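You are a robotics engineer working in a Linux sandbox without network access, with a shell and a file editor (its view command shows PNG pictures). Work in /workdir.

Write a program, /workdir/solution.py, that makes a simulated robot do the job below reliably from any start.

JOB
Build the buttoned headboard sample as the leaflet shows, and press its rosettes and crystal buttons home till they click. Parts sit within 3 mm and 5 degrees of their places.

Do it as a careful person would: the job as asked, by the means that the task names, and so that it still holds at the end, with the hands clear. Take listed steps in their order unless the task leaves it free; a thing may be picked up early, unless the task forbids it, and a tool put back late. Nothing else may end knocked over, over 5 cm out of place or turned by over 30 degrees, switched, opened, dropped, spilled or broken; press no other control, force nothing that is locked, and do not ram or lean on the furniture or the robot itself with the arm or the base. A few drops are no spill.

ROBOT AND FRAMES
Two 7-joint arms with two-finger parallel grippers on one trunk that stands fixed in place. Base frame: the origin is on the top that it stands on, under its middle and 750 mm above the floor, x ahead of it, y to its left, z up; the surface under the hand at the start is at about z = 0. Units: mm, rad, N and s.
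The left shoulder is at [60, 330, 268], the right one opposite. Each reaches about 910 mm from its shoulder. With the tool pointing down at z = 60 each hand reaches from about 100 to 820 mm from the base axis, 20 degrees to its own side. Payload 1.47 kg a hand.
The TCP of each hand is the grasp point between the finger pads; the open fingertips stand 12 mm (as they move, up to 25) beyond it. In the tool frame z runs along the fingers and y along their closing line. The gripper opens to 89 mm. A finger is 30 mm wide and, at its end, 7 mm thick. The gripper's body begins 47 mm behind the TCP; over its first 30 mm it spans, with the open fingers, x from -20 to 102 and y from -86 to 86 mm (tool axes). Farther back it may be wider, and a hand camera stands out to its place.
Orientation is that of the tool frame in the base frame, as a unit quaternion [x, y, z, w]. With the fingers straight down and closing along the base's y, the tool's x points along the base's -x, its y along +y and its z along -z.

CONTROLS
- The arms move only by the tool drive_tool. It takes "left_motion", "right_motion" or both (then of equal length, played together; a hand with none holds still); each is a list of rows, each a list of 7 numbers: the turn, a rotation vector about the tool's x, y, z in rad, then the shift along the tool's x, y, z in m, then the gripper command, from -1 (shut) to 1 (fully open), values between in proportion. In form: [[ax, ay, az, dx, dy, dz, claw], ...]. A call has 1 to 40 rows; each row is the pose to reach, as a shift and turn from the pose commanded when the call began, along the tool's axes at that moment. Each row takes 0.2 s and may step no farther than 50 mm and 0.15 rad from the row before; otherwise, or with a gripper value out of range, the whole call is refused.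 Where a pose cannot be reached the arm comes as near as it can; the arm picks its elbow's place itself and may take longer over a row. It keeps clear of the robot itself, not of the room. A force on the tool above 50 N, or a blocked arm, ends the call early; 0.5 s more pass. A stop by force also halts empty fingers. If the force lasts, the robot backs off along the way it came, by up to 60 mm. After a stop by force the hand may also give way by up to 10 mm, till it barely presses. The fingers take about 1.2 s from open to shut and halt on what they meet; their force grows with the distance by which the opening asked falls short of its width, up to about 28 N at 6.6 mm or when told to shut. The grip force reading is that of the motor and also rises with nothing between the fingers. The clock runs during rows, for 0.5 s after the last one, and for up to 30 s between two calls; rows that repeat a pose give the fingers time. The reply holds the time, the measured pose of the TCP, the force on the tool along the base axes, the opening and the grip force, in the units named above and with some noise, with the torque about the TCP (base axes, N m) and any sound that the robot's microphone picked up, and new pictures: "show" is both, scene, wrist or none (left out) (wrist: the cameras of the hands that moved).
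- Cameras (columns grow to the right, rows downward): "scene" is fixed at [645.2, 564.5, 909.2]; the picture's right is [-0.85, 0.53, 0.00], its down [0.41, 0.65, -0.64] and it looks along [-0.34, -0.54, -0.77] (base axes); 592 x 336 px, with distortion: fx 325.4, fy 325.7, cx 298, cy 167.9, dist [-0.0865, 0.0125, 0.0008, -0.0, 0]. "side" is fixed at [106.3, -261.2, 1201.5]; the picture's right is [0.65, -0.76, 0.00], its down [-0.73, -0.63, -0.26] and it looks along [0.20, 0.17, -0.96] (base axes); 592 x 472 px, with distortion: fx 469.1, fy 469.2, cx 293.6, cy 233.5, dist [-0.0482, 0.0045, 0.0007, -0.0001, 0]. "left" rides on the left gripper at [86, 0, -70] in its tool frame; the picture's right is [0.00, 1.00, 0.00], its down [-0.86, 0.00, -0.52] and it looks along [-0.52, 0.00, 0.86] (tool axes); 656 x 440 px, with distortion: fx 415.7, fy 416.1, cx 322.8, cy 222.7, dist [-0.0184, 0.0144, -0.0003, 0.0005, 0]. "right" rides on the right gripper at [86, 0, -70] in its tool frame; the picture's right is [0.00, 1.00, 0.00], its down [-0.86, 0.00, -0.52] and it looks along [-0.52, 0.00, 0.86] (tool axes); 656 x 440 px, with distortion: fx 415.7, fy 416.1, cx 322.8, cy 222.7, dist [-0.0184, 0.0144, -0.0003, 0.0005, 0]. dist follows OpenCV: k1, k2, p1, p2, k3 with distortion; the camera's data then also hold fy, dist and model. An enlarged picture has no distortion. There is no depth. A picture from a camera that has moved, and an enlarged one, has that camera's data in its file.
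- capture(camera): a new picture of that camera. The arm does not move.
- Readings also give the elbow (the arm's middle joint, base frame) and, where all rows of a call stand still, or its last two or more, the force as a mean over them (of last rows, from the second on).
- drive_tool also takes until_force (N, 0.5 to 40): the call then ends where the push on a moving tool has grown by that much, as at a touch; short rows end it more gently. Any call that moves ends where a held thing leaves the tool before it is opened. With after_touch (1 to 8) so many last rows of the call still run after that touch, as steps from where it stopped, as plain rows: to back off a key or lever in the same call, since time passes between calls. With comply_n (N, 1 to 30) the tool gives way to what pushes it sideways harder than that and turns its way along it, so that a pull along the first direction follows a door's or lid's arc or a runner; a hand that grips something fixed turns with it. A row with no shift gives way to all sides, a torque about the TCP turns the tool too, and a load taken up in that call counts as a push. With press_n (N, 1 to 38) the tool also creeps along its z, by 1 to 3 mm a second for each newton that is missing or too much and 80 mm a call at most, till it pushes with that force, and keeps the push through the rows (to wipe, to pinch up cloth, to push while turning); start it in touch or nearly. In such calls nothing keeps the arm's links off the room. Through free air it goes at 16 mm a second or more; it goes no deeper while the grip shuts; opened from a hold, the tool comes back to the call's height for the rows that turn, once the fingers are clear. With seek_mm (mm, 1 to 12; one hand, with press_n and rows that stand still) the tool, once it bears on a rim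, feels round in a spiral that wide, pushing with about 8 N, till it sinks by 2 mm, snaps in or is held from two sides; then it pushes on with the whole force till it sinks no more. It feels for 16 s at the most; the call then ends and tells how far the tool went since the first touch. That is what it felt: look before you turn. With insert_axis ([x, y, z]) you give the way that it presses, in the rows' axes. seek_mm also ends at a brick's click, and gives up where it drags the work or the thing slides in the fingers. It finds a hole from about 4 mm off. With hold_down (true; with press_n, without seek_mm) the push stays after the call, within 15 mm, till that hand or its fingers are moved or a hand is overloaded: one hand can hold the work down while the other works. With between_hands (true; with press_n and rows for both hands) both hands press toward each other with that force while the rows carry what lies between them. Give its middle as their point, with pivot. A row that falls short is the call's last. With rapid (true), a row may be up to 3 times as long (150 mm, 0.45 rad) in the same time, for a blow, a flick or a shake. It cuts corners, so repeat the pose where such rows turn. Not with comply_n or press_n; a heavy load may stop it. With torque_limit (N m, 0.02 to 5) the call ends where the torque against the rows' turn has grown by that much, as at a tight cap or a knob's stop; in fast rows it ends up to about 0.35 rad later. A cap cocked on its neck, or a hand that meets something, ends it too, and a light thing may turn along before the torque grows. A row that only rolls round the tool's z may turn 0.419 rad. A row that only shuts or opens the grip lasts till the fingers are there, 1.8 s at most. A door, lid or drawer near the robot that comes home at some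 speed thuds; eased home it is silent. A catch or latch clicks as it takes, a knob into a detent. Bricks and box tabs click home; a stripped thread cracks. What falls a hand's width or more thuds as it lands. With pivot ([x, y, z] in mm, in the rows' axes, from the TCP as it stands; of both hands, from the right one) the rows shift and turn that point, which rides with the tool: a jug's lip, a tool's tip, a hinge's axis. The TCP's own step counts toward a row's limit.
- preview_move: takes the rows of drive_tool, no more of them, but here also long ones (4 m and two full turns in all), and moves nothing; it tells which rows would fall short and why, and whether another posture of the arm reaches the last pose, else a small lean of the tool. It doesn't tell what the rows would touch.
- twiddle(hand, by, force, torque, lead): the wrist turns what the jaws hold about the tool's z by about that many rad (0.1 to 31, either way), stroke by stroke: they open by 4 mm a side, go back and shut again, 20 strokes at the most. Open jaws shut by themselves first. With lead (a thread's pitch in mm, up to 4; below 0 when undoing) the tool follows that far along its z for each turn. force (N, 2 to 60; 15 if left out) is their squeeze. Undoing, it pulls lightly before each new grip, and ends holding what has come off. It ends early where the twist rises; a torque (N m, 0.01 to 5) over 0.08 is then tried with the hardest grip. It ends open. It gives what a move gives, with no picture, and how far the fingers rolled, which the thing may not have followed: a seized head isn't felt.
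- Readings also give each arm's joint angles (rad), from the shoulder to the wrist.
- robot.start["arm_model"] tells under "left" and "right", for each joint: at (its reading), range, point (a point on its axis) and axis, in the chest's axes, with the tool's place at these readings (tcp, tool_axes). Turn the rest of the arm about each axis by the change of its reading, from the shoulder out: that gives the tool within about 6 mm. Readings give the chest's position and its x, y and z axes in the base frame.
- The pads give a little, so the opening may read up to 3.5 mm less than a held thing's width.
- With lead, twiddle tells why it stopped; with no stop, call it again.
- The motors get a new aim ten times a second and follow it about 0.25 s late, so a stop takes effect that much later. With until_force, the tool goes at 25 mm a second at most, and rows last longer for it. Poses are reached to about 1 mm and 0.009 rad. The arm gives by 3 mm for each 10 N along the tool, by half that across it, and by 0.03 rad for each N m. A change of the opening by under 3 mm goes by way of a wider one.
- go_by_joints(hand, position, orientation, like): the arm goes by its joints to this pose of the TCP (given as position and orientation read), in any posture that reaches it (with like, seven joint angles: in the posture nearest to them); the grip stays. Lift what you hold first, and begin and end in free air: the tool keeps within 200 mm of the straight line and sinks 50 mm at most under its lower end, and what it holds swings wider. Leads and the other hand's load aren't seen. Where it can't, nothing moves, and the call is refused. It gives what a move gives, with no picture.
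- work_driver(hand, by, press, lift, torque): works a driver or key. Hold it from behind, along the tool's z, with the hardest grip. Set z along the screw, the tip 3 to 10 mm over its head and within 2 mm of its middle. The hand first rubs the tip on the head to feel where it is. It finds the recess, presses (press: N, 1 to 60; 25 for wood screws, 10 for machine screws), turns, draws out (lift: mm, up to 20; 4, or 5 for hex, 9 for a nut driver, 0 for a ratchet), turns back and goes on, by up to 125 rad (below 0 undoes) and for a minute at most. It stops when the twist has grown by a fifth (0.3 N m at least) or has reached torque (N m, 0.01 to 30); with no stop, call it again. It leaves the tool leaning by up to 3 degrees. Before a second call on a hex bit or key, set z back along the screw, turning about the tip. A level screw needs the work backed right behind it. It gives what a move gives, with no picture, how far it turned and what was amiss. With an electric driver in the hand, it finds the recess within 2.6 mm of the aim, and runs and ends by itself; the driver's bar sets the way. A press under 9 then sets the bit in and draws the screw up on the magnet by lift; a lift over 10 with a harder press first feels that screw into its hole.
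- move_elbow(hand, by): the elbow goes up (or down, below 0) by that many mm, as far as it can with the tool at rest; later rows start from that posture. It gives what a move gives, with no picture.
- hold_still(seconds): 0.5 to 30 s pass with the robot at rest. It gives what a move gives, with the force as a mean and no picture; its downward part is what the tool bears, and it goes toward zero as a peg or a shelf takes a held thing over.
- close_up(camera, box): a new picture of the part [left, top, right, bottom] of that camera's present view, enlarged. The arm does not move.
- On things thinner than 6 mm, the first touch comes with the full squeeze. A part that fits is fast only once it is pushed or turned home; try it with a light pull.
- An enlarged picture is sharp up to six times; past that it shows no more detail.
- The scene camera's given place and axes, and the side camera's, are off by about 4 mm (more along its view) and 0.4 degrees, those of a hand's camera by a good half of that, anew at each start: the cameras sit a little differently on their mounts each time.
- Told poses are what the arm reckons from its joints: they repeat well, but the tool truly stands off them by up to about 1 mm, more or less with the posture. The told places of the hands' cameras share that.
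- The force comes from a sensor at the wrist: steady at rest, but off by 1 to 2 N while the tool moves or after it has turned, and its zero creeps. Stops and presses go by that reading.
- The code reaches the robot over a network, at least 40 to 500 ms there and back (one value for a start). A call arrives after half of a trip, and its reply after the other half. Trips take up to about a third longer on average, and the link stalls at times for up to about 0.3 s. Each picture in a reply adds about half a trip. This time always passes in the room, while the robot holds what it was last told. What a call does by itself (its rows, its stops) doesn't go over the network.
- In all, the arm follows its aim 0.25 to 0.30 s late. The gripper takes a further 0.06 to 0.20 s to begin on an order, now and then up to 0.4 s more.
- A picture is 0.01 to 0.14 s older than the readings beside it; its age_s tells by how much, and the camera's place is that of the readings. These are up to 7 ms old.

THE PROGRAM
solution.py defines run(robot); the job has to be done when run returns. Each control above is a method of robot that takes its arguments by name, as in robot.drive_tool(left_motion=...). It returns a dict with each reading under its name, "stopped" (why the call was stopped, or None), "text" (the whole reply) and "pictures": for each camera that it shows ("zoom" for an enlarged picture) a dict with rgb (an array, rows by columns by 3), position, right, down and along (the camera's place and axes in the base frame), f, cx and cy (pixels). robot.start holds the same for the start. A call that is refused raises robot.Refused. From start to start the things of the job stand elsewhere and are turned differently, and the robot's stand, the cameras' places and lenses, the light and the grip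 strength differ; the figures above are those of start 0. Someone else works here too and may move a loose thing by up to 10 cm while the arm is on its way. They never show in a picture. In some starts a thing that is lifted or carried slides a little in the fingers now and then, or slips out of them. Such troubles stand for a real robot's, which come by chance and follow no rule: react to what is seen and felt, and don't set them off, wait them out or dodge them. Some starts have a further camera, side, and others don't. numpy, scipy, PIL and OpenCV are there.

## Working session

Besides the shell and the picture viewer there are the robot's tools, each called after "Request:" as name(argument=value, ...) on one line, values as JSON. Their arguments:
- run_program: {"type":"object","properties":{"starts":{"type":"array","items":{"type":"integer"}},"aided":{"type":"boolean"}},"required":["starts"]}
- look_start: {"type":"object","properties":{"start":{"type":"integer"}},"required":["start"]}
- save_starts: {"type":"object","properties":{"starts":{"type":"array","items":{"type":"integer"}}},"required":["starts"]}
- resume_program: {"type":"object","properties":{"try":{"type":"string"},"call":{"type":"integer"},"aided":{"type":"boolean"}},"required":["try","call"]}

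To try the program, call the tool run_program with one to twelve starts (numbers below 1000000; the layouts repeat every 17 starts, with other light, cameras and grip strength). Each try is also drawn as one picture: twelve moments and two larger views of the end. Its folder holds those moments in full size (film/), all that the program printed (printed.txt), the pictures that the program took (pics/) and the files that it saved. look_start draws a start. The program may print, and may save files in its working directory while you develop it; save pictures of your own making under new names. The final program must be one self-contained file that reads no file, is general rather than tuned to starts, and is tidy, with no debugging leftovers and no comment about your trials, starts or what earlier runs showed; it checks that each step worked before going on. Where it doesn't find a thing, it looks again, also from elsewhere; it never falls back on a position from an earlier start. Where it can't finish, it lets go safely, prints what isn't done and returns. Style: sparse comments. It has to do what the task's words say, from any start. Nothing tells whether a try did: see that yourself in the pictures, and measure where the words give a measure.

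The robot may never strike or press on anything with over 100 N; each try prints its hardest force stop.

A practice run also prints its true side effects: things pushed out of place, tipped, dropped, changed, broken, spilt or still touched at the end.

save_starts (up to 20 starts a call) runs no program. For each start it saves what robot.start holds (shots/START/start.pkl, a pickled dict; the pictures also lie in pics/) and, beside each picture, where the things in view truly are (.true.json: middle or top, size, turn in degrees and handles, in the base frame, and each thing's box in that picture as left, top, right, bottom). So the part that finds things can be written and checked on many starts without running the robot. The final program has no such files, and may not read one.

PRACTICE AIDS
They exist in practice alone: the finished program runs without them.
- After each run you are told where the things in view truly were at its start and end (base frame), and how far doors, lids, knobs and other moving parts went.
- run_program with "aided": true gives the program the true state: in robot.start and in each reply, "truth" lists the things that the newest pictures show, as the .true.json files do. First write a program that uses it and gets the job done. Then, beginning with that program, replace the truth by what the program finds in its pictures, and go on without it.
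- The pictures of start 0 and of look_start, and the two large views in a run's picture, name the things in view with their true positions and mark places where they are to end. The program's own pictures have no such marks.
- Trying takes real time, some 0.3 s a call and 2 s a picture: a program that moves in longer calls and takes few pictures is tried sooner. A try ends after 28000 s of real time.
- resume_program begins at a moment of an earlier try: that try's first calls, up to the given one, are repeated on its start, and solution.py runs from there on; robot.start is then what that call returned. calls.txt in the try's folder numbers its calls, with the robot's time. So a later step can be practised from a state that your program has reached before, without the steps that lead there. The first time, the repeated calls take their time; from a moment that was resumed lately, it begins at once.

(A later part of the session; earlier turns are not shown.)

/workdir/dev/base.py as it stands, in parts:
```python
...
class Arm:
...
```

View /workdir/dev/a.png

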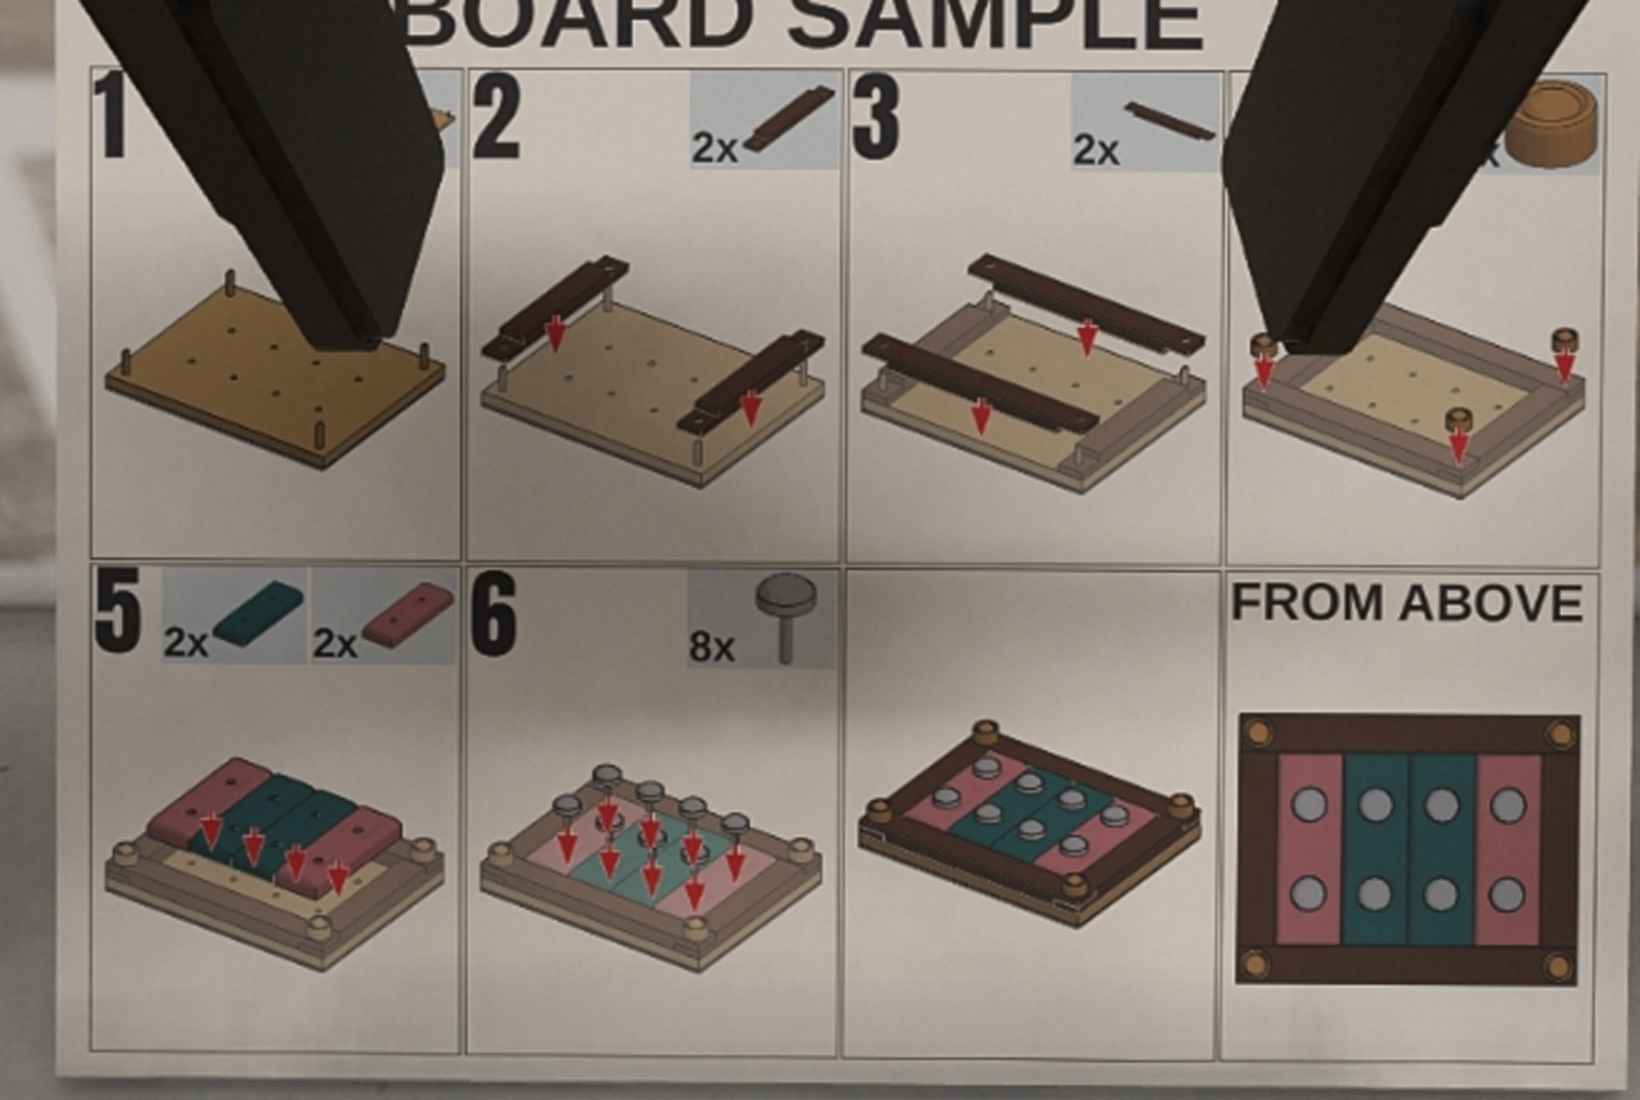

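View /workdir/dev/m.png

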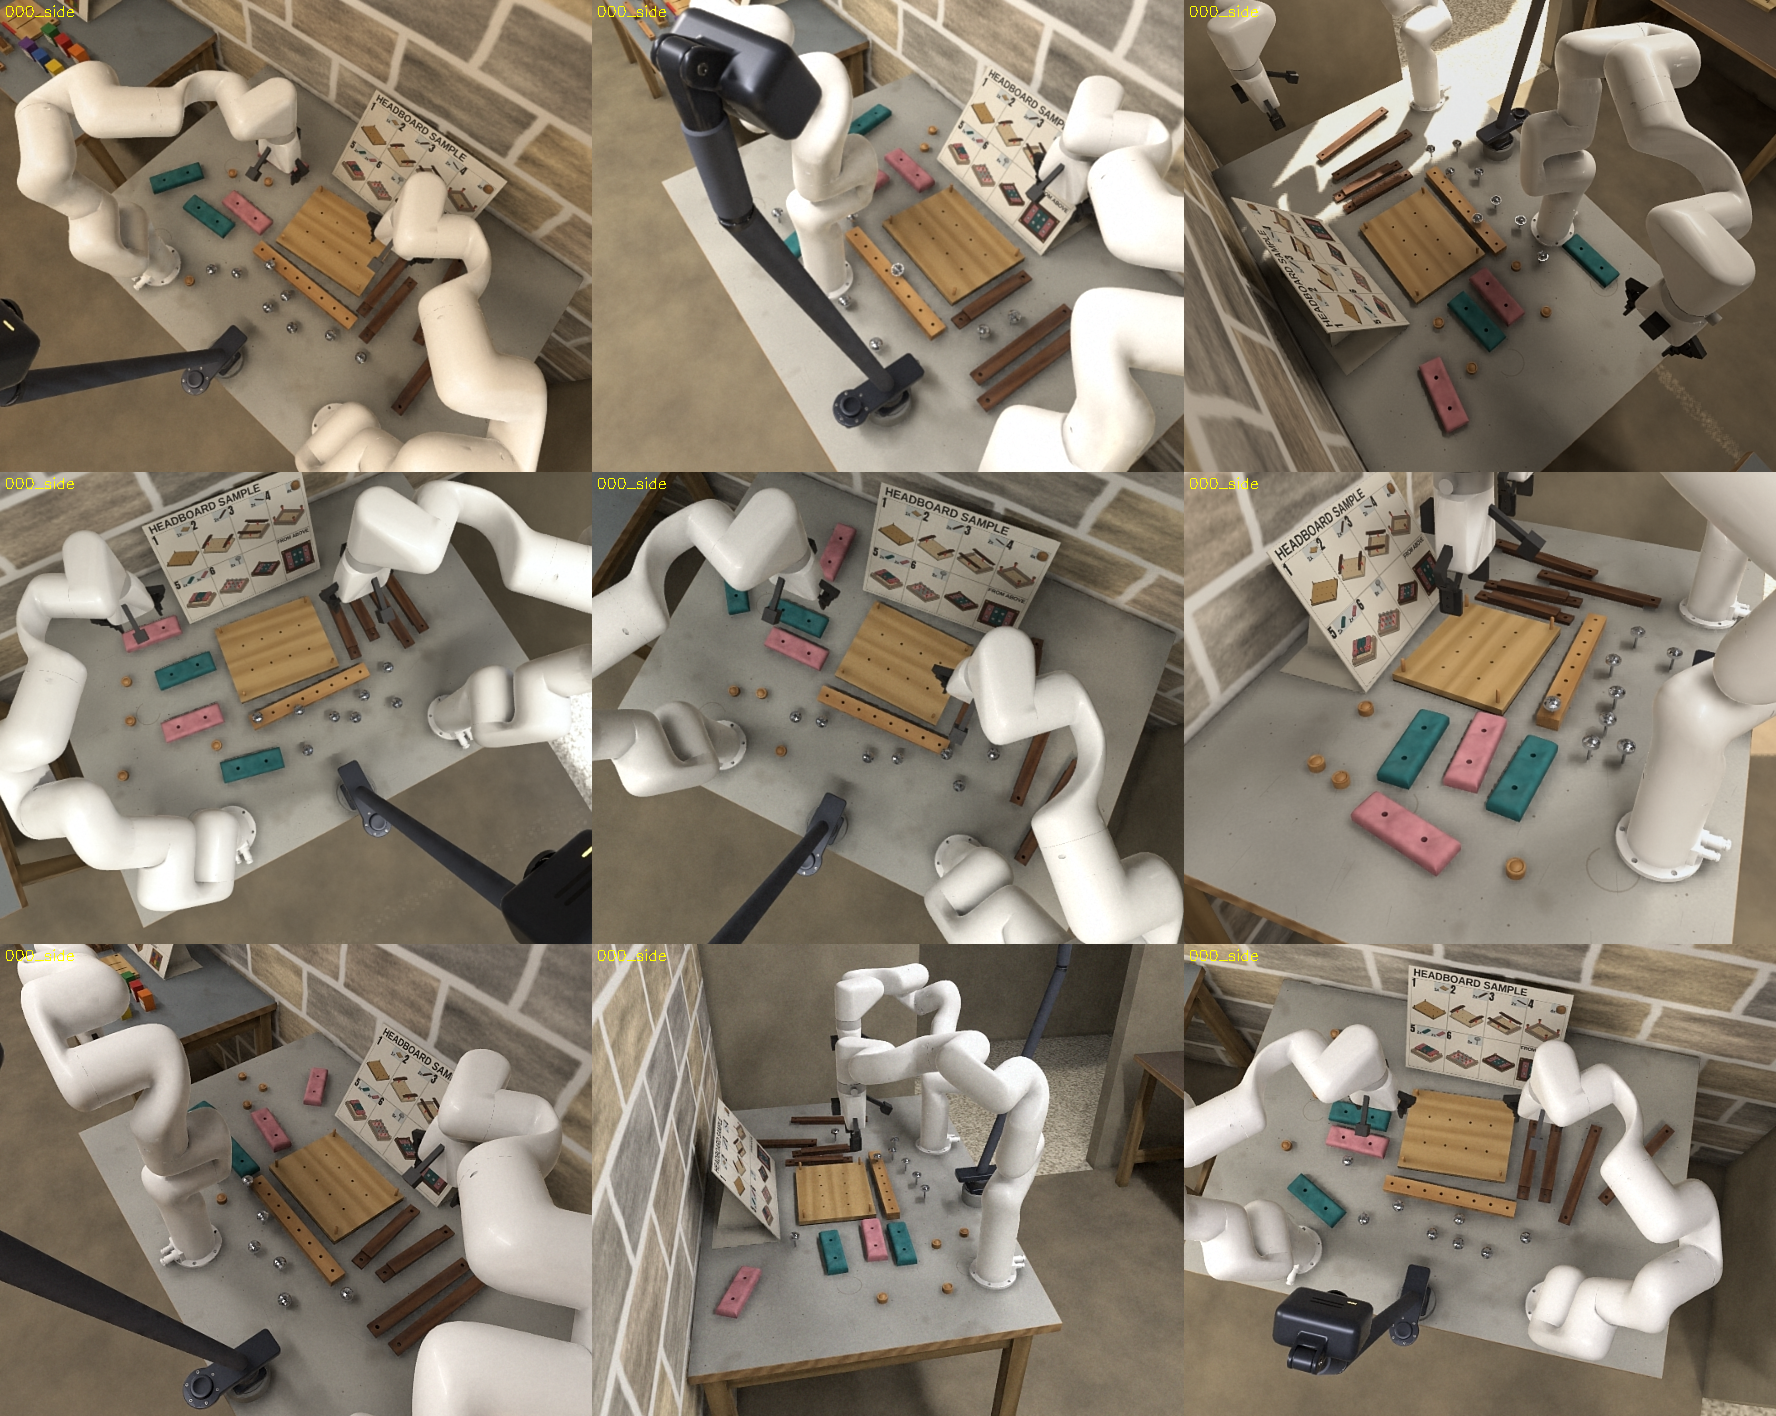

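View /workdir/dev/m2.png

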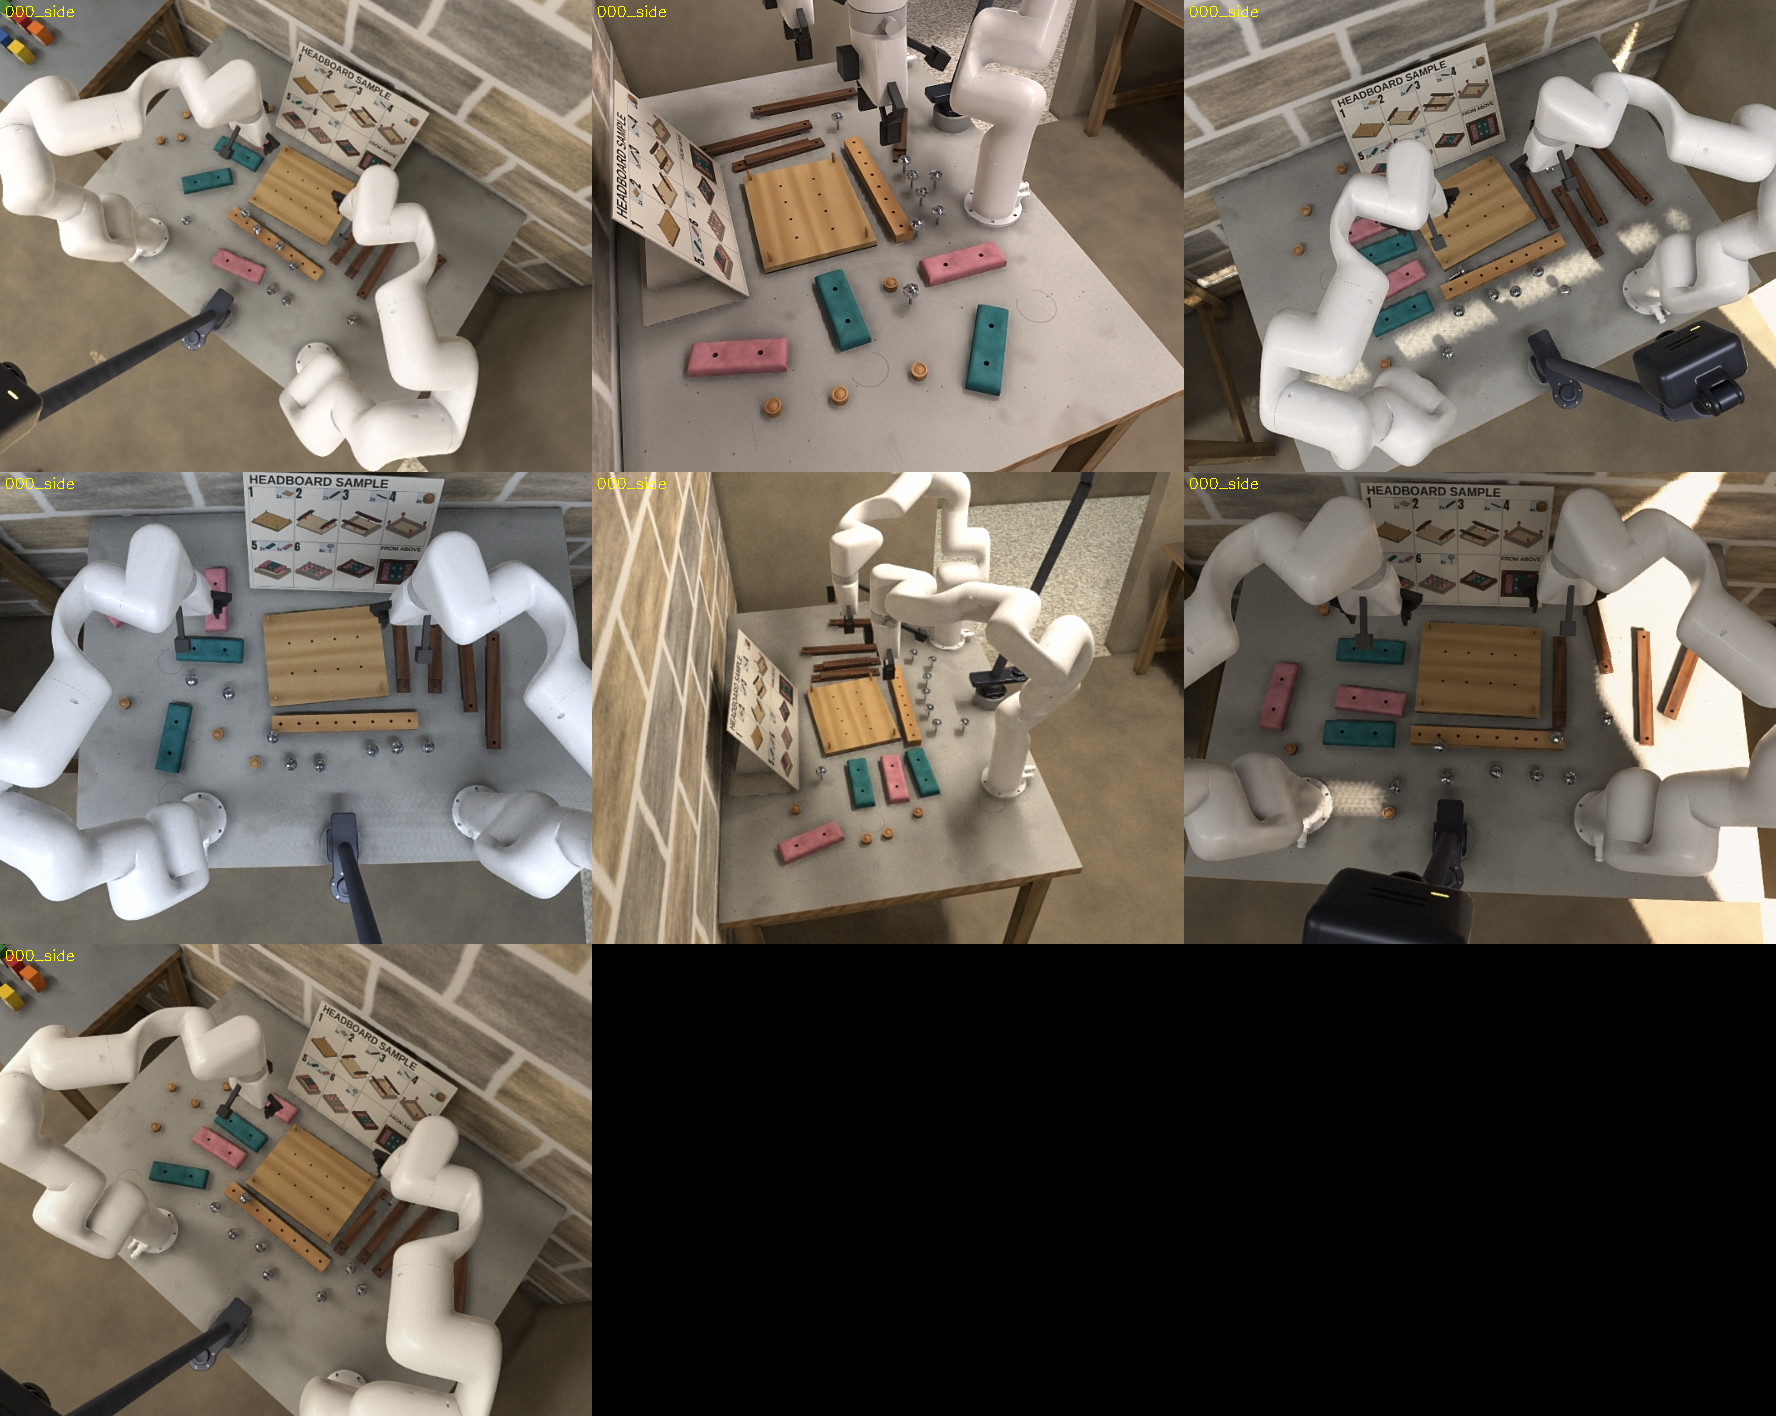

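```bash
cd /workdir; cat > dev/kin0.py <<'E'
import pickle,numpy as np
from scipy.spatial.transform import Rotation as Rot
np.set_printoptions(precision=3,suppress=True,linewidth=150)
for s in (0,2):
  st=pickle.load(open(f'shots/{s}/start.pkl','rb'))
  for h in ('left','right'):
    m=st['arm_model'][h]
    P=np.array(m['point']+[m['tcp']]);A=np.array(m['axis']);T=np.array(m['tool_axes']).T
    for i in range(7):
        R=Rot.from_rotvec(A[i]/np.linalg.norm(A[i])*-m['at'][i]).as_matrix()
        P[i+1:]=(P[i+1:]-P[i])@R.T+P[i]; A[i+1:]=A[i+1:]@R.T; T=R@T
    print(s,h); print(np.hstack([P[:7],A])); print(P[7],T.T.ravel())
for s in range(17):
  st=pickle.load(open(f'shots/{s}/start.pkl','rb'))
  print(s,st['left_joint angles'],st['right_joint angles'],st['left_orientation'],st['right_orientation'],st['arm_model']['left']['point'][0])
E
python3 dev/kin0.py
```

```text
0 left
[[ 60.    330.      0.      0.      0.     -1.   ]
 [ 60.    330.      0.      0.      1.      0.   ]
 [ 60.03  330.008 293.026   0.     -0.     -1.   ]
 [112.521 329.965 293.058   0.      1.     -0.   ]
 [ 34.984 329.998 635.532   0.     -0.     -1.   ]
 [ 34.984 329.998 635.532  -0.      1.     -0.   ]
 [-41.032 330.004 732.524   0.     -0.     -1.   ]]
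[-41.021 330.018 882.324] [-1. -0. -0.  0. -1.  0. -0.  0.  1.]
0 right
[[  60.    -330.       0.       0.       0.       1.   ]
 [  60.    -330.       0.       0.       1.       0.   ]
 [  60.03  -329.948  292.998    0.       0.       1.   ]
 [ 112.567 -330.006  293.081   -0.       1.      -0.   ]
 [  35.17  -329.973  635.592    0.       0.       1.   ]
 [  35.17  -329.973  635.592   -0.       1.      -0.   ]
 [ -40.876 -330.039  732.518   -0.       0.       1.   ]]
[ -40.931 -330.026  882.318] [-1.  0. -0. -0. -1.  0. -0.  0.  1.]
2 left
[[ 60.    330.      0.      0.      0.     -1.   ]
 [ 60.    330.      0.     -0.      1.      0.   ]
 [ 59.981 330.01  292.997  -0.      0.     -1.   ]
 [112.55  329.967 293.063  -0.      1.      0.   ]
 [ 35.107 329.971 635.579  -0.      0.     -1.   ]
 [ 35.107 329.971 635.579  -0.      1.      0.   ]
 [-40.9   329.965 732.591  -0.      0.     -1.   ]]
[-40.862 329.977 882.391] [-1.  0.  0. -0. -1. -0.  0. -0.  1.]
2 right
[[  60.    -330.       0.       0.       0.       1.   ]
 [  60.    -330.       0.      -0.       1.       0.   ]
 [  59.984 -329.968  293.055   -0.      -0.       1.   ]
 [ 112.453 -329.94   293.08    -0.       1.       0.   ]
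 [  35.013 -329.993  635.64     0.      -0.       1.   ]
 [  35.013 -329.993  635.64    -0.       1.       0.   ]
 [ -40.964 -330.097  732.618   -0.       0.       1.   ]]
[ -41.051 -330.14   882.418] [-1. -0. -0.  0. -1.  0. -0.  0.  1.]
0 [0.75, -0.283, -0.101, 2.009, -0.028, 1.414, -2.484] [1.276, -0.808, -0.691, 2.159, -0.482, 1.651, -2.428] [-0.001, 1.0, 0.0, 0.0] [0.0, 1.0, 0.0, 0.001] [60.0, 330.0, 0.0]
1 [0.67, -0.258, -0.255, 2.257, -0.072, 1.136, -2.688] [1.45, -0.384, -0.918, 2.204, -0.326, 1.197, -2.45] [0.0, 1.0, 0.0, 0.0] [0.0, 1.0, 0.0, 0.0] [60.0, 330.0, 0.0]
2 [-1.531, -0.243, -0.019, 2.239, -0.005, 1.145, 1.595] [0.698, 0.262, 0.075, 1.587, -0.021, 1.295, -2.365] [0.0, 1.0, 0.0, 0.0] [0.0, 1.0, 0.0, 0.0] [60.0, 330.0, 0.0]
3 [-1.15, -0.264, -0.031, 2.138, -0.009, 1.269, 1.965] [1.836, -0.757, -1.51, 1.93, -0.78, 1.353, -2.581] [-0.001, 1.0, -0.001, 0.0] [0.001, 1.0, 0.0, 0.0] [60.0, 330.0, 0.0]
4 [2.077, -0.595, -1.703, 1.759, -0.609, 1.34, -2.635] [1.044, -0.461, -0.387, 2.124, -0.169, 1.45, -2.428] [-0.001, 1.0, 0.0, 0.0] [0.0, 1.0, 0.0, 0.0] [60.0, 330.0, 0.0]
5 [0.648, -0.394, -0.271, 2.122, -0.105, 1.401, -2.724] [1.091, -0.548, -0.435, 2.18, -0.22, 1.466, -2.407] [-0.001, 1.0, 0.0, 0.0] [-0.001, 1.0, 0.002, 0.0] [60.0, 330.0, 0.0]
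6 [0.642, -0.44, -0.297, 2.258, -0.129, 1.309, -2.735] [0.634, -0.122, -0.126, 2.014, -0.016, 1.246, -2.627] [0.0, 1.0, 0.0, -0.001] [0.001, 1.0, 0.001, 0.0] [60.0, 330.0, 0.0]
7 [-1.497, -0.267, -0.045, 2.077, -0.012, 1.332, 1.602] [0.511, 0.169, 0.209, 1.672, -0.037, 1.304, -2.414] [0.0, 1.0, 0.0, 0.0] [0.0, 1.0, 0.0, 0.0] [60.0, 330.0, 0.0]
8 [0.658, -0.113, 0.07, 2.002, 0.01, 1.255, -2.416] [1.21, -0.923, -0.674, 2.269, -0.522, 1.66, -2.431] [-0.001, 1.0, 0.0, -0.001] [0.0, 1.0, 0.001, 0.0] [60.0, 330.0, 0.0]
9 [1.072, -0.454, -0.41, 2.155, -0.178, 1.408, -2.414] [1.395, -0.572, -0.813, 2.119, -0.408, 1.45, -2.421] [-0.001, 1.0, 0.0, 0.0] [0.0, 1.0, 0.0, 0.0] [60.0, 330.0, 0.0]
10 [0.693, -0.225, -0.237, 2.115, -0.056, 1.244, -2.663] [1.435, -0.454, -0.913, 2.241, -0.379, 1.215, -2.431] [0.0, 1.0, 0.0, 0.0] [-0.001, 1.0, 0.0, 0.0] [60.0, 330.0, 0.0]
11 [-0.733, -0.674, 0.349, 2.264, 0.215, 1.522, 2.676] [0.766, 0.054, 0.079, 1.749, -0.005, 1.34, -2.295] [0.0, 1.0, 0.0, 0.0] [0.0, 1.0, 0.0, 0.0] [60.0, 330.0, 0.0]
12 [1.072, -0.469, -0.414, 2.159, -0.185, 1.419, -2.414] [1.061, -0.461, -0.403, 2.145, -0.176, 1.426, -2.419] [0.0, 1.0, 0.0, 0.0] [0.0, 1.0, 0.0, 0.0] [60.0, 330.0, 0.0]
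13 [1.346, -0.44, -1.101, 2.114, -0.407, 1.258, -2.724] [0.742, -0.138, -0.234, 2.019, -0.033, 1.257, -2.621] [-0.002, 1.0, -0.002, 0.001] [0.0, 1.0, 0.0, 0.0] [60.0, 330.0, 0.0]
14 [1.07, -0.445, -0.412, 2.173, -0.176, 1.384, -2.414] [1.452, -0.377, -0.916, 2.194, -0.319, 1.203, -2.452] [0.0, 1.0, 0.0, 0.0] [-0.001, 1.0, -0.001, 0.0] [60.0, 330.0, 0.0]
15 [1.068, -0.44, -0.403, 2.129, -0.171, 1.424, -2.416] [1.424, -0.541, -0.846, 2.135, -0.403, 1.4, -2.414] [-0.001, 1.0, 0.001, 0.0] [0.0, 1.0, 0.0, 0.001] [60.0, 330.0, 0.0]
16 [1.333, -0.588, -1.002, 2.229, -0.506, 1.293, -2.573] [0.396, -0.007, 0.068, 1.899, 0.0, 1.251, -2.677] [0.0, 1.0, 0.0, 0.0] [0.0, 1.0, -0.001, 0.0] [60.0, 330.0, 0.0]
```

```bash
cd /workdir; cat > dev/kin.py <<'E'
import numpy as np
from scipy.spatial.transform import Rotation as Rot
UPPER = np.array([52.5, 0, 293.0]); FORE = np.array([-77.5, 0, 342.5]); HAND = np.array([-76.0, 0, 246.8])
FLIP = np.diag([-1.0, -1.0, 1.0])
LOW = np.array([-3.054, -2.024, -3.054, -0.052, -3.054, -1.658, -3.054]); HIGH = np.array([3.054, 2.059, 3.054, 3.159, 3.054, 3.106, 3.054])
def rz(a):
    a = np.asarray(a, float); c, s, o = np.cos(a), np.sin(a), np.zeros(a.shape)
    return np.stack([c, -s, o, s, c, o, o, o, o + 1], -1).reshape(a.shape + (3, 3))
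def ry(a):
    a = np.asarray(a, float); c, s, o = np.cos(a), np.sin(a), np.zeros(a.shape)
    return np.stack([c, o, s, o, o + 1, o, -s, o, c], -1).reshape(a.shape + (3, 3))
def wrap(a): return (a + np.pi) % (2 * np.pi) - np.pi
class Kin:
    def __init__(s, side):
        s.S = np.array([60.0, 330.0 if side == 'left' else -330.0, 268.0])
        k = -1.0 if side == 'left' else 1.0
        s.sign = np.array([k, 1, k, 1, k, 1, k])
    def fk(s, q):
        q = np.asarray(q) * s.sign
        R3 = rz(q[..., 0]) @ ry(q[..., 1]) @ rz(q[..., 2]); R4 = R3 @ ry(q[..., 3])
        R6 = R4 @ rz(q[..., 4]) @ ry(q[..., 5])
        E = s.S + R3 @ UPPER; W = E + R4 @ FORE
        return W + R6 @ HAND, R6 @ rz(q[..., 6]) @ FLIP, E, W
    def ik(s, p, R, q7=np.radians(np.arange(-174, 175, 3.0))):
        R6 = R @ FLIP @ rz(-q7)
        W = p - s.S - R6 @ HAND
        a, b = np.linalg.norm(UPPER), np.linalg.norm(FORE)
        with np.errstate(invalid='ignore'):
            q4 = np.arccos(((W * W).sum(1) - a * a - b * b) / (2 * a * b)) + np.arctan2(UPPER[0], UPPER[2]) - np.arctan2(FORE[0], FORE[2])
            w4 = ry(-q4) @ UPPER + FORE
            w6 = np.einsum('nji,nj->ni', R6, W)
            half = np.arcsin(-w6[:, 1] / w4[:, 0])
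        out = []
        for q5 in (half, wrap(np.pi - half)):
            q6 = wrap(np.arctan2(np.cos(q5) * w4[:, 0], w4[:, 2]) - np.arctan2(w6[:, 0], w6[:, 2]))
            R3 = R6 @ ry(-q6) @ rz(-q5) @ ry(-q4)
            for k in (1, -1):
                q2 = k * np.arccos(np.clip(R3[:, 2, 2], -1, 1))
                q1 = np.arctan2(k * R3[:, 1, 2], k * R3[:, 0, 2]); q3 = np.arctan2(k * R3[:, 2, 1], -k * R3[:, 2, 0])
                out.append(np.stack([q1, q2, q3, q4, q5, q6, q7], 1))
        q = np.vstack(out) * s.sign
        return q[((q > LOW) & (q < HIGH)).all(1)]
def down(yaw=0.0, tilt=0.0):
    return rz(yaw) @ ry(-tilt) @ np.diag([-1.0, 1.0, -1.0])
if __name__=='__main__':
    import pickle
    np.set_printoptions(precision=2,suppress=True,linewidth=150)
    st=pickle.load(open('/workdir/shots/0/start.pkl','rb'))
    for h in ('left','right'):
        k=Kin(h); q=np.array(st[h+'_joint angles']); p,R,E,W=k.fk(q); print(p,st[h+'_position'],E,st[h+'_elbow'])
        Q=k.ik(p,R); print(len(Q),Q[np.abs(Q-q).sum(1).argmin()],q, np.abs(k.fk(Q)[0]-p).max())
    k=Kin('left')
    for r in (104,127,150,170,200):
        Q=k.ik(np.array([60+r,330,15.]),down(np.pi/2)); Q=Q[(np.abs(Q[:,2])<1.57)]; print(r,len(Q)); print(Q[::6])
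E
python3 dev/kin.py
```

```text
[379.29  96.51 340.29] [379.3, 97.2, 340.1] [ 40.44 355.46 563.93] [40.1, 354.9, 563.9]
123 [ 0.85 -0.29 -0.19  2.01 -0.05  1.42 -2.46] [ 0.75 -0.28 -0.1   2.01 -0.03  1.41 -2.48] 4.547473508864641e-13
[ 373.31 -272.9   348.82] [373.6, -273.4, 349.2] [  38.6  -515.65  499.69] [38.9, -516.0, 500.0]
196 [ 1.31 -0.83 -0.7   2.16 -0.5   1.66 -2.41] [ 1.28 -0.81 -0.69  2.16 -0.48  1.65 -2.43] 3.979039320256561e-13
104 52
[[ 1.44 -0.53 -0.94  3.15  2.18 -0.52  3.04]
 [ 1.23 -0.37 -0.8   3.1   2.41 -0.4   2.72]
 [ 1.   -0.27 -0.67  3.05  2.62 -0.35  2.41]
 [ 0.71 -0.21 -0.5   3.02  2.82 -0.32  2.09]
 [ 0.31 -0.17 -0.23  3.01  3.01 -0.3   1.78]
 [-0.52 -0.19  0.38  3.01 -2.92 -0.31  1.2 ]
 [-0.86 -0.24  0.6   3.04 -2.72 -0.33  0.89]
 [-1.12 -0.32  0.74  3.07 -2.52 -0.37  0.58]
 [-1.34 -0.44  0.87  3.13 -2.3  -0.45  0.26]]
127 59
[[ 1.56 -0.54 -1.13  3.09  2.09 -0.56  3.04]
 [ 1.39 -0.35 -1.02  3.03  2.35 -0.42  2.72]
 [ 1.22 -0.23 -0.93  2.98  2.58 -0.35  2.41]
 [ 0.96 -0.16 -0.78  2.95  2.79 -0.32  2.09]
 [ 0.49 -0.1  -0.42  2.93  3.   -0.31  1.78]
 [-0.77 -0.13  0.64  2.94 -2.9  -0.32  1.2 ]
 [-1.1  -0.19  0.87  2.96 -2.69 -0.34  0.89]
 [-1.31 -0.28  0.97  3.   -2.46 -0.38  0.58]
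 [-1.47 -0.43  1.06  3.06 -2.23 -0.47  0.26]
 [-1.65 -0.72  1.23  3.12 -1.93 -0.72 -0.05]]
150 57
[[ 1.67 -0.57 -1.29  3.02  2.02 -0.62  3.04]
 [ 1.57 -0.35 -1.23  2.96  2.3  -0.44  2.72]
 [ 1.49 -0.22 -1.23  2.91  2.54 -0.37  2.41]
 [ 1.37 -0.13 -1.21  2.87  2.77 -0.34  2.09]
 [ 1.06 -0.06 -0.99  2.85  2.99 -0.32  1.78]
 [-1.27 -0.09  1.15  2.86 -2.88 -0.33  1.2 ]
 [-1.44 -0.17  1.22  2.89 -2.66 -0.35  0.89]
 [-1.53 -0.28  1.23  2.93 -2.42 -0.4   0.58]
 [-1.62 -0.44  1.25  2.99 -2.16 -0.51  0.26]
 [-1.74 -0.83  1.38  3.05 -1.83 -0.85 -0.05]]
170 55
[[-1.38  0.15  1.55  2.81  2.71 -0.36  2.15]
 [-1.18  0.07  1.26  2.79  2.95 -0.34  1.83]
 [ 1.24  0.08 -1.34  2.79 -2.91 -0.34  1.26]
 [ 1.76 -0.63 -1.41  2.96  1.96 -0.68  3.04]
 [ 1.72 -0.36 -1.4   2.89  2.25 -0.47  2.72]
 [ 1.72 -0.23 -1.48  2.84  2.51 -0.39  2.41]
 [-1.74 -0.18  1.54  2.82 -2.63 -0.37  0.89]
 [-1.71 -0.29  1.43  2.87 -2.39 -0.42  0.58]
 [-1.73 -0.47  1.4   2.92 -2.11 -0.55  0.26]
 [-1.8  -1.    1.49  2.99 -1.75 -1.02 -0.05]]
200 72
[[ 0.92 -1.07 -1.46  3.07 -1.42  1.08 -0.73]
 [ 0.53 -0.47 -0.88  3.14 -0.87  0.47 -1.05]
 [-0.6  -0.5   0.97  3.13  0.96  0.51 -2.15]
 [-1.26  0.46  1.56  2.81  2.15 -0.55  2.78]
 [-1.17  0.29  1.4   2.75  2.43 -0.44  2.46]
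 [-0.98  0.19  1.14  2.71  2.69 -0.39  2.15]
 [-0.58  0.12  0.66  2.68  2.94 -0.37  1.83]
 [ 0.67  0.13 -0.76  2.69 -2.9  -0.37  1.26]
 [ 1.02  0.2  -1.19  2.71 -2.64 -0.4   0.94]
 [ 1.19  0.31 -1.44  2.76 -2.38 -0.45  0.63]
 [-2.23  1.86  1.44  3.07 -1.72  1.85 -0.73]
 [-1.86 -0.55  1.56  2.83 -2.05 -0.63  0.26]]
```

```bash
cd /workdir; python3 -c "
import pickle,numpy as np
from scipy.spatial.transform import Rotation as Rot
np.set_printoptions(precision=4,suppress=True,linewidth=150)
for h in ('left','right'):
  D=[]
  for s in range(17):
    st=pickle.load(open(f'shots/{s}/start.pkl','rb'))
    c=st['pictures'][h];R=Rot.from_quat(st[h+'_orientation']).as_matrix()
    D.append([*(R.T@(c['position']-st[h+'_position'])),*(R.T@c['along']),c['f'],c['fy'],c['cx'],c['cy'],*c['dist']])
  print(np.mean(D,0),np.std(D,0))
"
cat dev/kin.py | sed '/^if __name__/,$d' > solution.py; cat dev/base.py | sed '/^def down/,/^    return/d' >> solution.py; cat >> solution.py <<'E'
def run(robot):
    np.set_printoptions(precision=2,suppress=True,linewidth=150)
    L=Arm(robot,'left'); R=Arm(robot,'right')
    kl=Kin('left'); kr=Kin('right')
    def joints(A,k,p,Rm,like):
        Q=k.ik(np.array(p,float),Rm)
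        like=np.array(like,float); m=~np.isnan(like)
        q=Q[np.abs(Q[:,m]-like[m]).sum(1).argmin()]
        try:
            o=robot.go_by_joints(hand=A.n,position=[float(v) for v in p],orientation=[float(v) for v in Rot.from_matrix(Rm).as_quat()],like=[float(v) for v in q])
        except robot.Refused as e:
            print('REFUSED',p,q,e); return None
        A.p=np.array(p,float);A.R=Rm
        print('joints',p,q,'->',o[A.n+'_position'],o[A.n+'_joint angles'],o['clock'],o['stopped'])
        return o
    n=np.nan
    o=joints(R,kr,[300,-560,350],down(-1.6),[n,n,0,n,0,n,n]); print(o['text'])
    # geometry pictures
    for p,Rm in (([479,-83,300],down(0,-0.54)),([420,-83,120],down(0.3,0)),([520,-120,100],down(1.57,0))):
        o=joints(L,kl,p,Rm,[n,n,0,n,0,n,n]); robot.capture(camera='left')
    def zoom(h,P,half):
        c=robot.capture(camera=h)['pictures'][h]
        for X in P:
            d=np.array(X,float)-c['position']; z=d@c['along']
            u=c['cx']+c['f']*(d@c['right'])/z; v=c['cy']+c['f']*(d@c['down'])/z
            try: robot.close_up(camera=h,box=[int(u-half*1.5),int(v-half),int(u+half*1.5),int(v+half)])
            except robot.Refused as e: print(e)
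    joints(L,kl,[370,46,110],down(0,0),[n,n,0,n,0,n,n]); zoom('left',[[378,44,30]],45)
    joints(L,kl,[300,46,70],down(0,0.35),[n,n,0,n,0,n,n]); zoom('left',[[378,44,30]],60)
    joints(L,kl,[300,46,170],down(0,0.),[n,n,0,n,0,n,n])
    joints(L,kl,[340,173,100],down(0.5,0),[n,n,0,n,0,n,n]); zoom('left',[[347,132,25]],50)
    joints(L,kl,[367,300,100],down(1.57,0),[n,n,0,n,0,n,n]); zoom('left',[[367,300,10]],50)
    joints(L,kl,[265,74,120],down(0.3,0),[n,n,0,n,0,n,n]); zoom('left',[[265,74,30]],70)
    joints(L,kl,[300,330,200],down(1.57,0),[n,n,0,n,0,n,n])
    for r,az,yaw in ((200,0,1.57),(170,0,3.14),(140,0,3.14),(120,0,3.14),(104,0,3.14),(127,1.6,1.6+1.57),(127,1.6,1.6+3.14),(104,-1.3,-1.3+3.14)):
        p=kl.S+[r*np.cos(az),r*np.sin(az),0]; p[2]=130
        o=joints(L,kl,p,down(yaw),[n,n,0,n,2.6,n,n])
        if o:
            robot.capture(camera='scene');robot.capture(camera='left')
            for g in (1,0):
                print(robot.preview_move(left_motion=[[0,0,0,0,0,0.02*i,g] for i in range(1,7)])['text'])
E
```

```text
[ 85.6025  -0.1144 -70.2607  -0.5171  -0.0001   0.8559 415.7    416.1    322.8    222.7     -0.0184   0.0144  -0.0003   0.0005   0.    ] [0.4938 0.3952 0.183  0.0008 0.0012 0.0005 0.     0.     0.     0.     0.     0.     0.     0.     0.    ]
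[ 85.748    0.1207 -70.2675  -0.5169  -0.0001   0.856  415.7    416.1    322.8    222.7     -0.0184   0.0144  -0.0003   0.0005   0.    ] [0.3118 0.3341 0.1222 0.0007 0.001  0.0005 0.     0.     0.     0.     0.     0.     0.     0.     0.    ]
```

Request:
run_program(starts=[0])

```text
start 0: the program crashed; ended at 3 s after 1 calls; force stops 0; side effects: none; picture: runs/003_start0/film.png
truly, at the start (base frame, mm): plywood backboard middle [479.0, -83.0, 24.0], turned -89.0 degrees; short stile middle [442.0, -285.0, 9.0], turned -3.0 degrees; long rail middle [436.0, -424.0, 9.0], turned -1.0 degrees; short stile middle [427.0, -358.0, 9.0], turned 9.0 degrees; long rail middle [434.0, -528.0, 9.0], turned -171.0 degrees; pink velvet pad middle [347.0, 173.0, 13.0], turned -5.0 degrees; teal velvet pad middle [258.0, 198.0, 13.0], turned -2.0 degrees; teal velvet pad middle [444.0, 176.0, 13.0], turned -4.0 degrees; pink velvet pad middle [552.0, 171.0, 13.0], turned 2.0 degrees; corner rosette middle [367.0, 300.0, 9.0], turned -26.0 degrees; corner rosette middle [633.0, 211.0, 9.0], turned -122.0 degrees; corner rosette middle [450.0, 320.0, 9.0], turned 154.0 degrees; corner rosette middle [222.0, 374.0, 9.0], turned -35.0 degrees; crystal stud button middle [265.0, 74.0, 25.0], turned 54.0 degrees; crystal stud button middle [161.0, -13.0, 25.0], turned 102.0 degrees; crystal stud button middle [184.0, -280.0, 25.0], turned -139.0 degrees
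truly, at the end (base frame, mm): plywood backboard middle [479.0, -83.0, 24.0], turned -89.0 degrees; short stile middle [442.0, -285.0, 9.0], turned -3.0 degrees; long rail middle [436.0, -424.0, 9.0], turned -1.0 degrees; short stile middle [427.0, -358.0, 9.0], turned 9.0 degrees; long rail middle [434.0, -528.0, 9.0], turned -171.0 degrees; pink velvet pad middle [347.0, 173.0, 13.0], turned -5.0 degrees; teal velvet pad middle [258.0, 198.0, 13.0], turned -2.0 degrees; teal velvet pad middle [444.0, 176.0, 13.0], turned -4.0 degrees; pink velvet pad middle [552.0, 171.0, 13.0], turned 2.0 degrees; corner rosette middle [367.0, 300.0, 9.0], turned -26.0 degrees; corner rosette middle [633.0, 211.0, 9.0], turned -122.0 degrees; corner rosette middle [450.0, 320.0, 9.0], turned 154.0 degrees; corner rosette middle [222.0, 374.0, 9.0], turned -35.0 degrees; crystal stud button middle [265.0, 74.0, 25.0], turned 54.0 degrees; crystal stud button middle [161.0, -13.0, 25.0], turned 102.0 degrees; crystal stud button middle [184.0, -280.0, 25.0], turned -139.0 degrees
joints [300, -560, 350] [-0.76 -0.49 -0.    2.15 -0.    1.48 -2.3 ] -> [300.1, -560.1, 349.3] [-0.705, -0.49, -0.045, 2.155, -0.019, 1.478, -2.283] 3.1 None
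clock: 3.1
left_position: [379.4, 97.1, 340.1]
left_orientation: [-0.001, 1.0, 0.0, 0.0]
left_ft_force: [0.0, 0.0, 0.1]
left_ft_torque: [0.0, -0.01, 0.0]
left_opening: 88.8
left_finger_force: 0.1
left_joint angles: [0.75, -0.283, -0.101, 2.009, -0.028, 1.414, -2.484]
left_elbow: [39.9, 355.9, 564.0]
right_position: [300.1, -560.1, 349.3]
right_orientation: [0.718, 0.696, 0.001, 0.0]
right_ft_force: [0.1, 0.2, 0.2]
right_ft_torque: [-0.01, -0.02, 0.02]
right_opening: 88.8
right_finger_force: 0.1
right_joint angles: [-0.705, -0.49, -0.045, 2.155, -0.019, 1.478, -2.283]
right_elbow: [-10.9, -272.1, 551.0]
chest position: [-0.1, 0.1, 268.1]
chest axes: [[1.0, 0.0, 0.0], [0.0, 1.0, 0.0], [0.0, 0.0, 1.0]]
Traceback (most recent call last):
  File "solution.py", line 93, in run
    o=joints(L,kl,p,Rm,[n,n,0,n,0,n,n]); robot.capture(camera='left')
  File "solution.py", line 81, in joints
    q=Q[np.abs(Q[:,m]-like[m]).sum(1).argmin()]
        ~~~~~~~~~~~~~~~~~~~~~~~~~~~~~~~~~~~~^^
ValueError: attempt to get argmin of an empty sequence
```

```bash
cd /workdir; python3 - <<'E'
s=open('solution.py').read()
s=s.replace("        like=np.array(like,float)","        if not len(Q): print('no ik',p); return None\n        like=np.array(like,float)")
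s=s.replace("([479,-83,300],down(0,-0.54))","([400,-83,250],down(0,-0.3))")
open('solution.py','w').write(s)
E
```

```text
(no output)
```

Request:
run_program(starts=[0], aided=true)

```text
start 0: the program ran to its end; ended at 36 s after 44 calls; force stops 0; side effects: none; picture: runs/004_start0/film.png
truly, at the start (base frame, mm): plywood backboard middle [479.0, -83.0, 24.0], turned -89.0 degrees; short stile middle [442.0, -285.0, 9.0], turned -3.0 degrees; long rail middle [436.0, -424.0, 9.0], turned -1.0 degrees; short stile middle [427.0, -358.0, 9.0], turned 9.0 degrees; long rail middle [434.0, -528.0, 9.0], turned -171.0 degrees; pink velvet pad middle [347.0, 173.0, 13.0], turned -5.0 degrees; teal velvet pad middle [258.0, 198.0, 13.0], turned -2.0 degrees; teal velvet pad middle [444.0, 176.0, 13.0], turned -4.0 degrees; pink velvet pad middle [552.0, 171.0, 13.0], turned 2.0 degrees; corner rosette middle [367.0, 300.0, 9.0], turned -26.0 degrees; corner rosette middle [633.0, 211.0, 9.0], turned -122.0 degrees; corner rosette middle [450.0, 320.0, 9.0], turned 154.0 degrees; corner rosette middle [222.0, 374.0, 9.0], turned -35.0 degrees; crystal stud button middle [265.0, 74.0, 25.0], turned 54.0 degrees; crystal stud button middle [161.0, -13.0, 25.0], turned 102.0 degrees; crystal stud button middle [184.0, -280.0, 25.0], turned -139.0 degrees
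truly, at the end (base frame, mm): plywood backboard middle [479.0, -83.0, 24.0], turned -89.0 degrees; short stile middle [442.0, -285.0, 9.0], turned -3.0 degrees; long rail middle [436.0, -424.0, 9.0], turned -1.0 degrees; short stile middle [427.0, -358.0, 9.0], turned 9.0 degrees; long rail middle [434.0, -528.0, 9.0], turned -171.0 degrees; pink velvet pad middle [347.0, 173.0, 13.0], turned -5.0 degrees; teal velvet pad middle [258.0, 198.0, 13.0], turned -2.0 degrees; teal velvet pad middle [444.0, 176.0, 13.0], turned -4.0 degrees; pink velvet pad middle [552.0, 171.0, 13.0], turned 2.0 degrees; corner rosette middle [367.0, 300.0, 9.0], turned -26.0 degrees; corner rosette middle [633.0, 211.0, 9.0], turned -122.0 degrees; corner rosette middle [450.0, 320.0, 9.0], turned 154.0 degrees; corner rosette middle [222.0, 374.0, 9.0], turned -35.0 degrees; crystal stud button middle [265.0, 74.0, 25.0], turned 54.0 degrees; crystal stud button middle [161.0, -13.0, 25.0], turned 102.0 degrees; crystal stud button middle [184.0, -280.0, 25.0], turned -139.0 degrees
] [ 0.86  0.38 -0.01  1.87  0.    0.89 -1.99] -> [419.7, -83.4, 119.7] [0.819, 0.377, 0.04, 1.874, -0.017, 0.89, -1.976] 6.3 None
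joints [520, -120, 100] [ 0.75  0.72  0.03  1.38 -0.02  1.04 -0.79] -> [520.0, -120.1, 99.8] [0.74, 0.726, 0.047, 1.374, -0.035, 1.047, -0.777] 8.6 None
joints [370, 46, 110] [ 1.13  0.02 -0.39  2.39  0.01  0.73 -2.41] -> [369.3, 46.2, 110.2] [1.002, 0.016, -0.26, 2.396, 0.01, 0.73, -2.409] 11.4 None
joints [300, 46, 70] [ 0.9  -0.09  0.01  2.72 -0.78  0.4  -1.52] -> [299.6, 46.2, 69.5] [1.04, -0.086, -0.124, 2.717, -0.799, 0.403, -1.497] 13.4 None
joints [300, 46, 170] [ 0.95 -0.25 -0.08  2.48 -0.03  0.91 -2.25] -> [299.7, 46.1, 170.3] [0.963, -0.26, -0.091, 2.485, -0.031, 0.911, -2.248] 15.3 None
joints [340, 173, 100] [ 0.46 -0.28  0.05  2.74  0.02  0.68 -2.15] -> [339.6, 173.2, 99.8] [0.473, -0.283, 0.04, 2.744, 0.019, 0.681, -2.142] 16.6 None
joints [367, 300, 100] [ 0.12 -0.33 -0.02  2.78 -0.01  0.69 -1.47] -> [367.0, 300.5, 99.9] [0.133, -0.332, -0.042, 2.787, -0.017, 0.682, -1.461] 18.4 None
joints [265, 74, 120] [ 0.92 -0.31 -0.03  2.7  -0.01  0.76 -1.94] -> [264.6, 74.0, 120.3] [0.911, -0.312, -0.01, 2.698, -0.014, 0.754, -1.929] 20.4 None
joints [300, 330, 200] [ 0.   -0.84 -0.    2.79 -0.    1.19 -1.57] -> [299.7, 330.8, 199.5] [0.021, -0.845, -0.024, 2.798, -0.016, 1.183, -1.559] 22.4 None
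joints [260. 330. 130.] [ 0.39 -0.26 -0.32  2.61  3.03 -0.79  1.73] -> [260.0, 329.8, 130.1] [0.346, -0.262, -0.288, 2.608, 3.039, -0.785, 1.707] 27.4 None
every row is in reach
every row is in reach
joints [230. 330. 130.] [ 0.29 -0.37 -0.22  2.7   3.03 -0.8  -2.98] -> [230.0, 330.4, 130.0] [0.367, -0.375, -0.279, 2.705, 3.002, -0.805, -2.941] 33.8 None
every row is in reach
every row is in reach
joints [200. 330. 130.] [ 0.23 -0.49 -0.15  2.8   3.04 -0.83 -2.98] -> [199.8, 330.3, 130.0] [0.407, -0.51, -0.274, 2.801, 2.965, -0.84, -2.859] 35.1 None
every row is in reach
every row is in reach
REFUSED [180. 330. 130.] [ 0.21 -0.57 -0.13  2.86  3.05 -0.86 -2.98] it found no way there; nothing moved
REFUSED [164. 330. 130.] [ 0.25 -0.66 -0.14  2.9   3.03 -0.89 -2.93] it found no way there; nothing moved
REFUSED [ 56.29 456.95 130.  ] [-1.39 -0.54 -0.13  2.84  3.05 -0.85  1.73] it found no way there; nothing moved
REFUSED [ 56.29 456.95 130.  ] [-1.39 -0.54 -0.14  2.84  3.05 -0.85 -2.98] it found no way there; nothing moved
REFUSED [ 87.82 229.79 130.  ] [ 1.55 -0.66 -0.14  2.9   3.03 -0.89 -2.93] it found no way there; nothing moved
```

```bash
ls /workdir/runs/*/pics/*.png | tail -40 | xargs -n1 basename | tr '\n' ' '
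```

```text
000_right.png 000_scene.png 000_side.png 002_left.png 003_zoom.png 004_zoom.png 005_left.png 007_left.png 008_left.png 009_left.png 011_left.png 012_left.png 013_right.png 000_left.png 000_right.png 000_scene.png 000_side.png 000_left.png 000_right.png 000_scene.png 000_side.png 003_left.png 006_left.png 008_left.png 011_left.png 012_zoom.png 014_left.png 015_zoom.png 019_left.png 020_zoom.png 022_left.png 023_zoom.png 025_left.png 026_zoom.png 030_scene.png 031_left.png 036_scene.png 037_left.png 041_scene.png 042_left.png 
```

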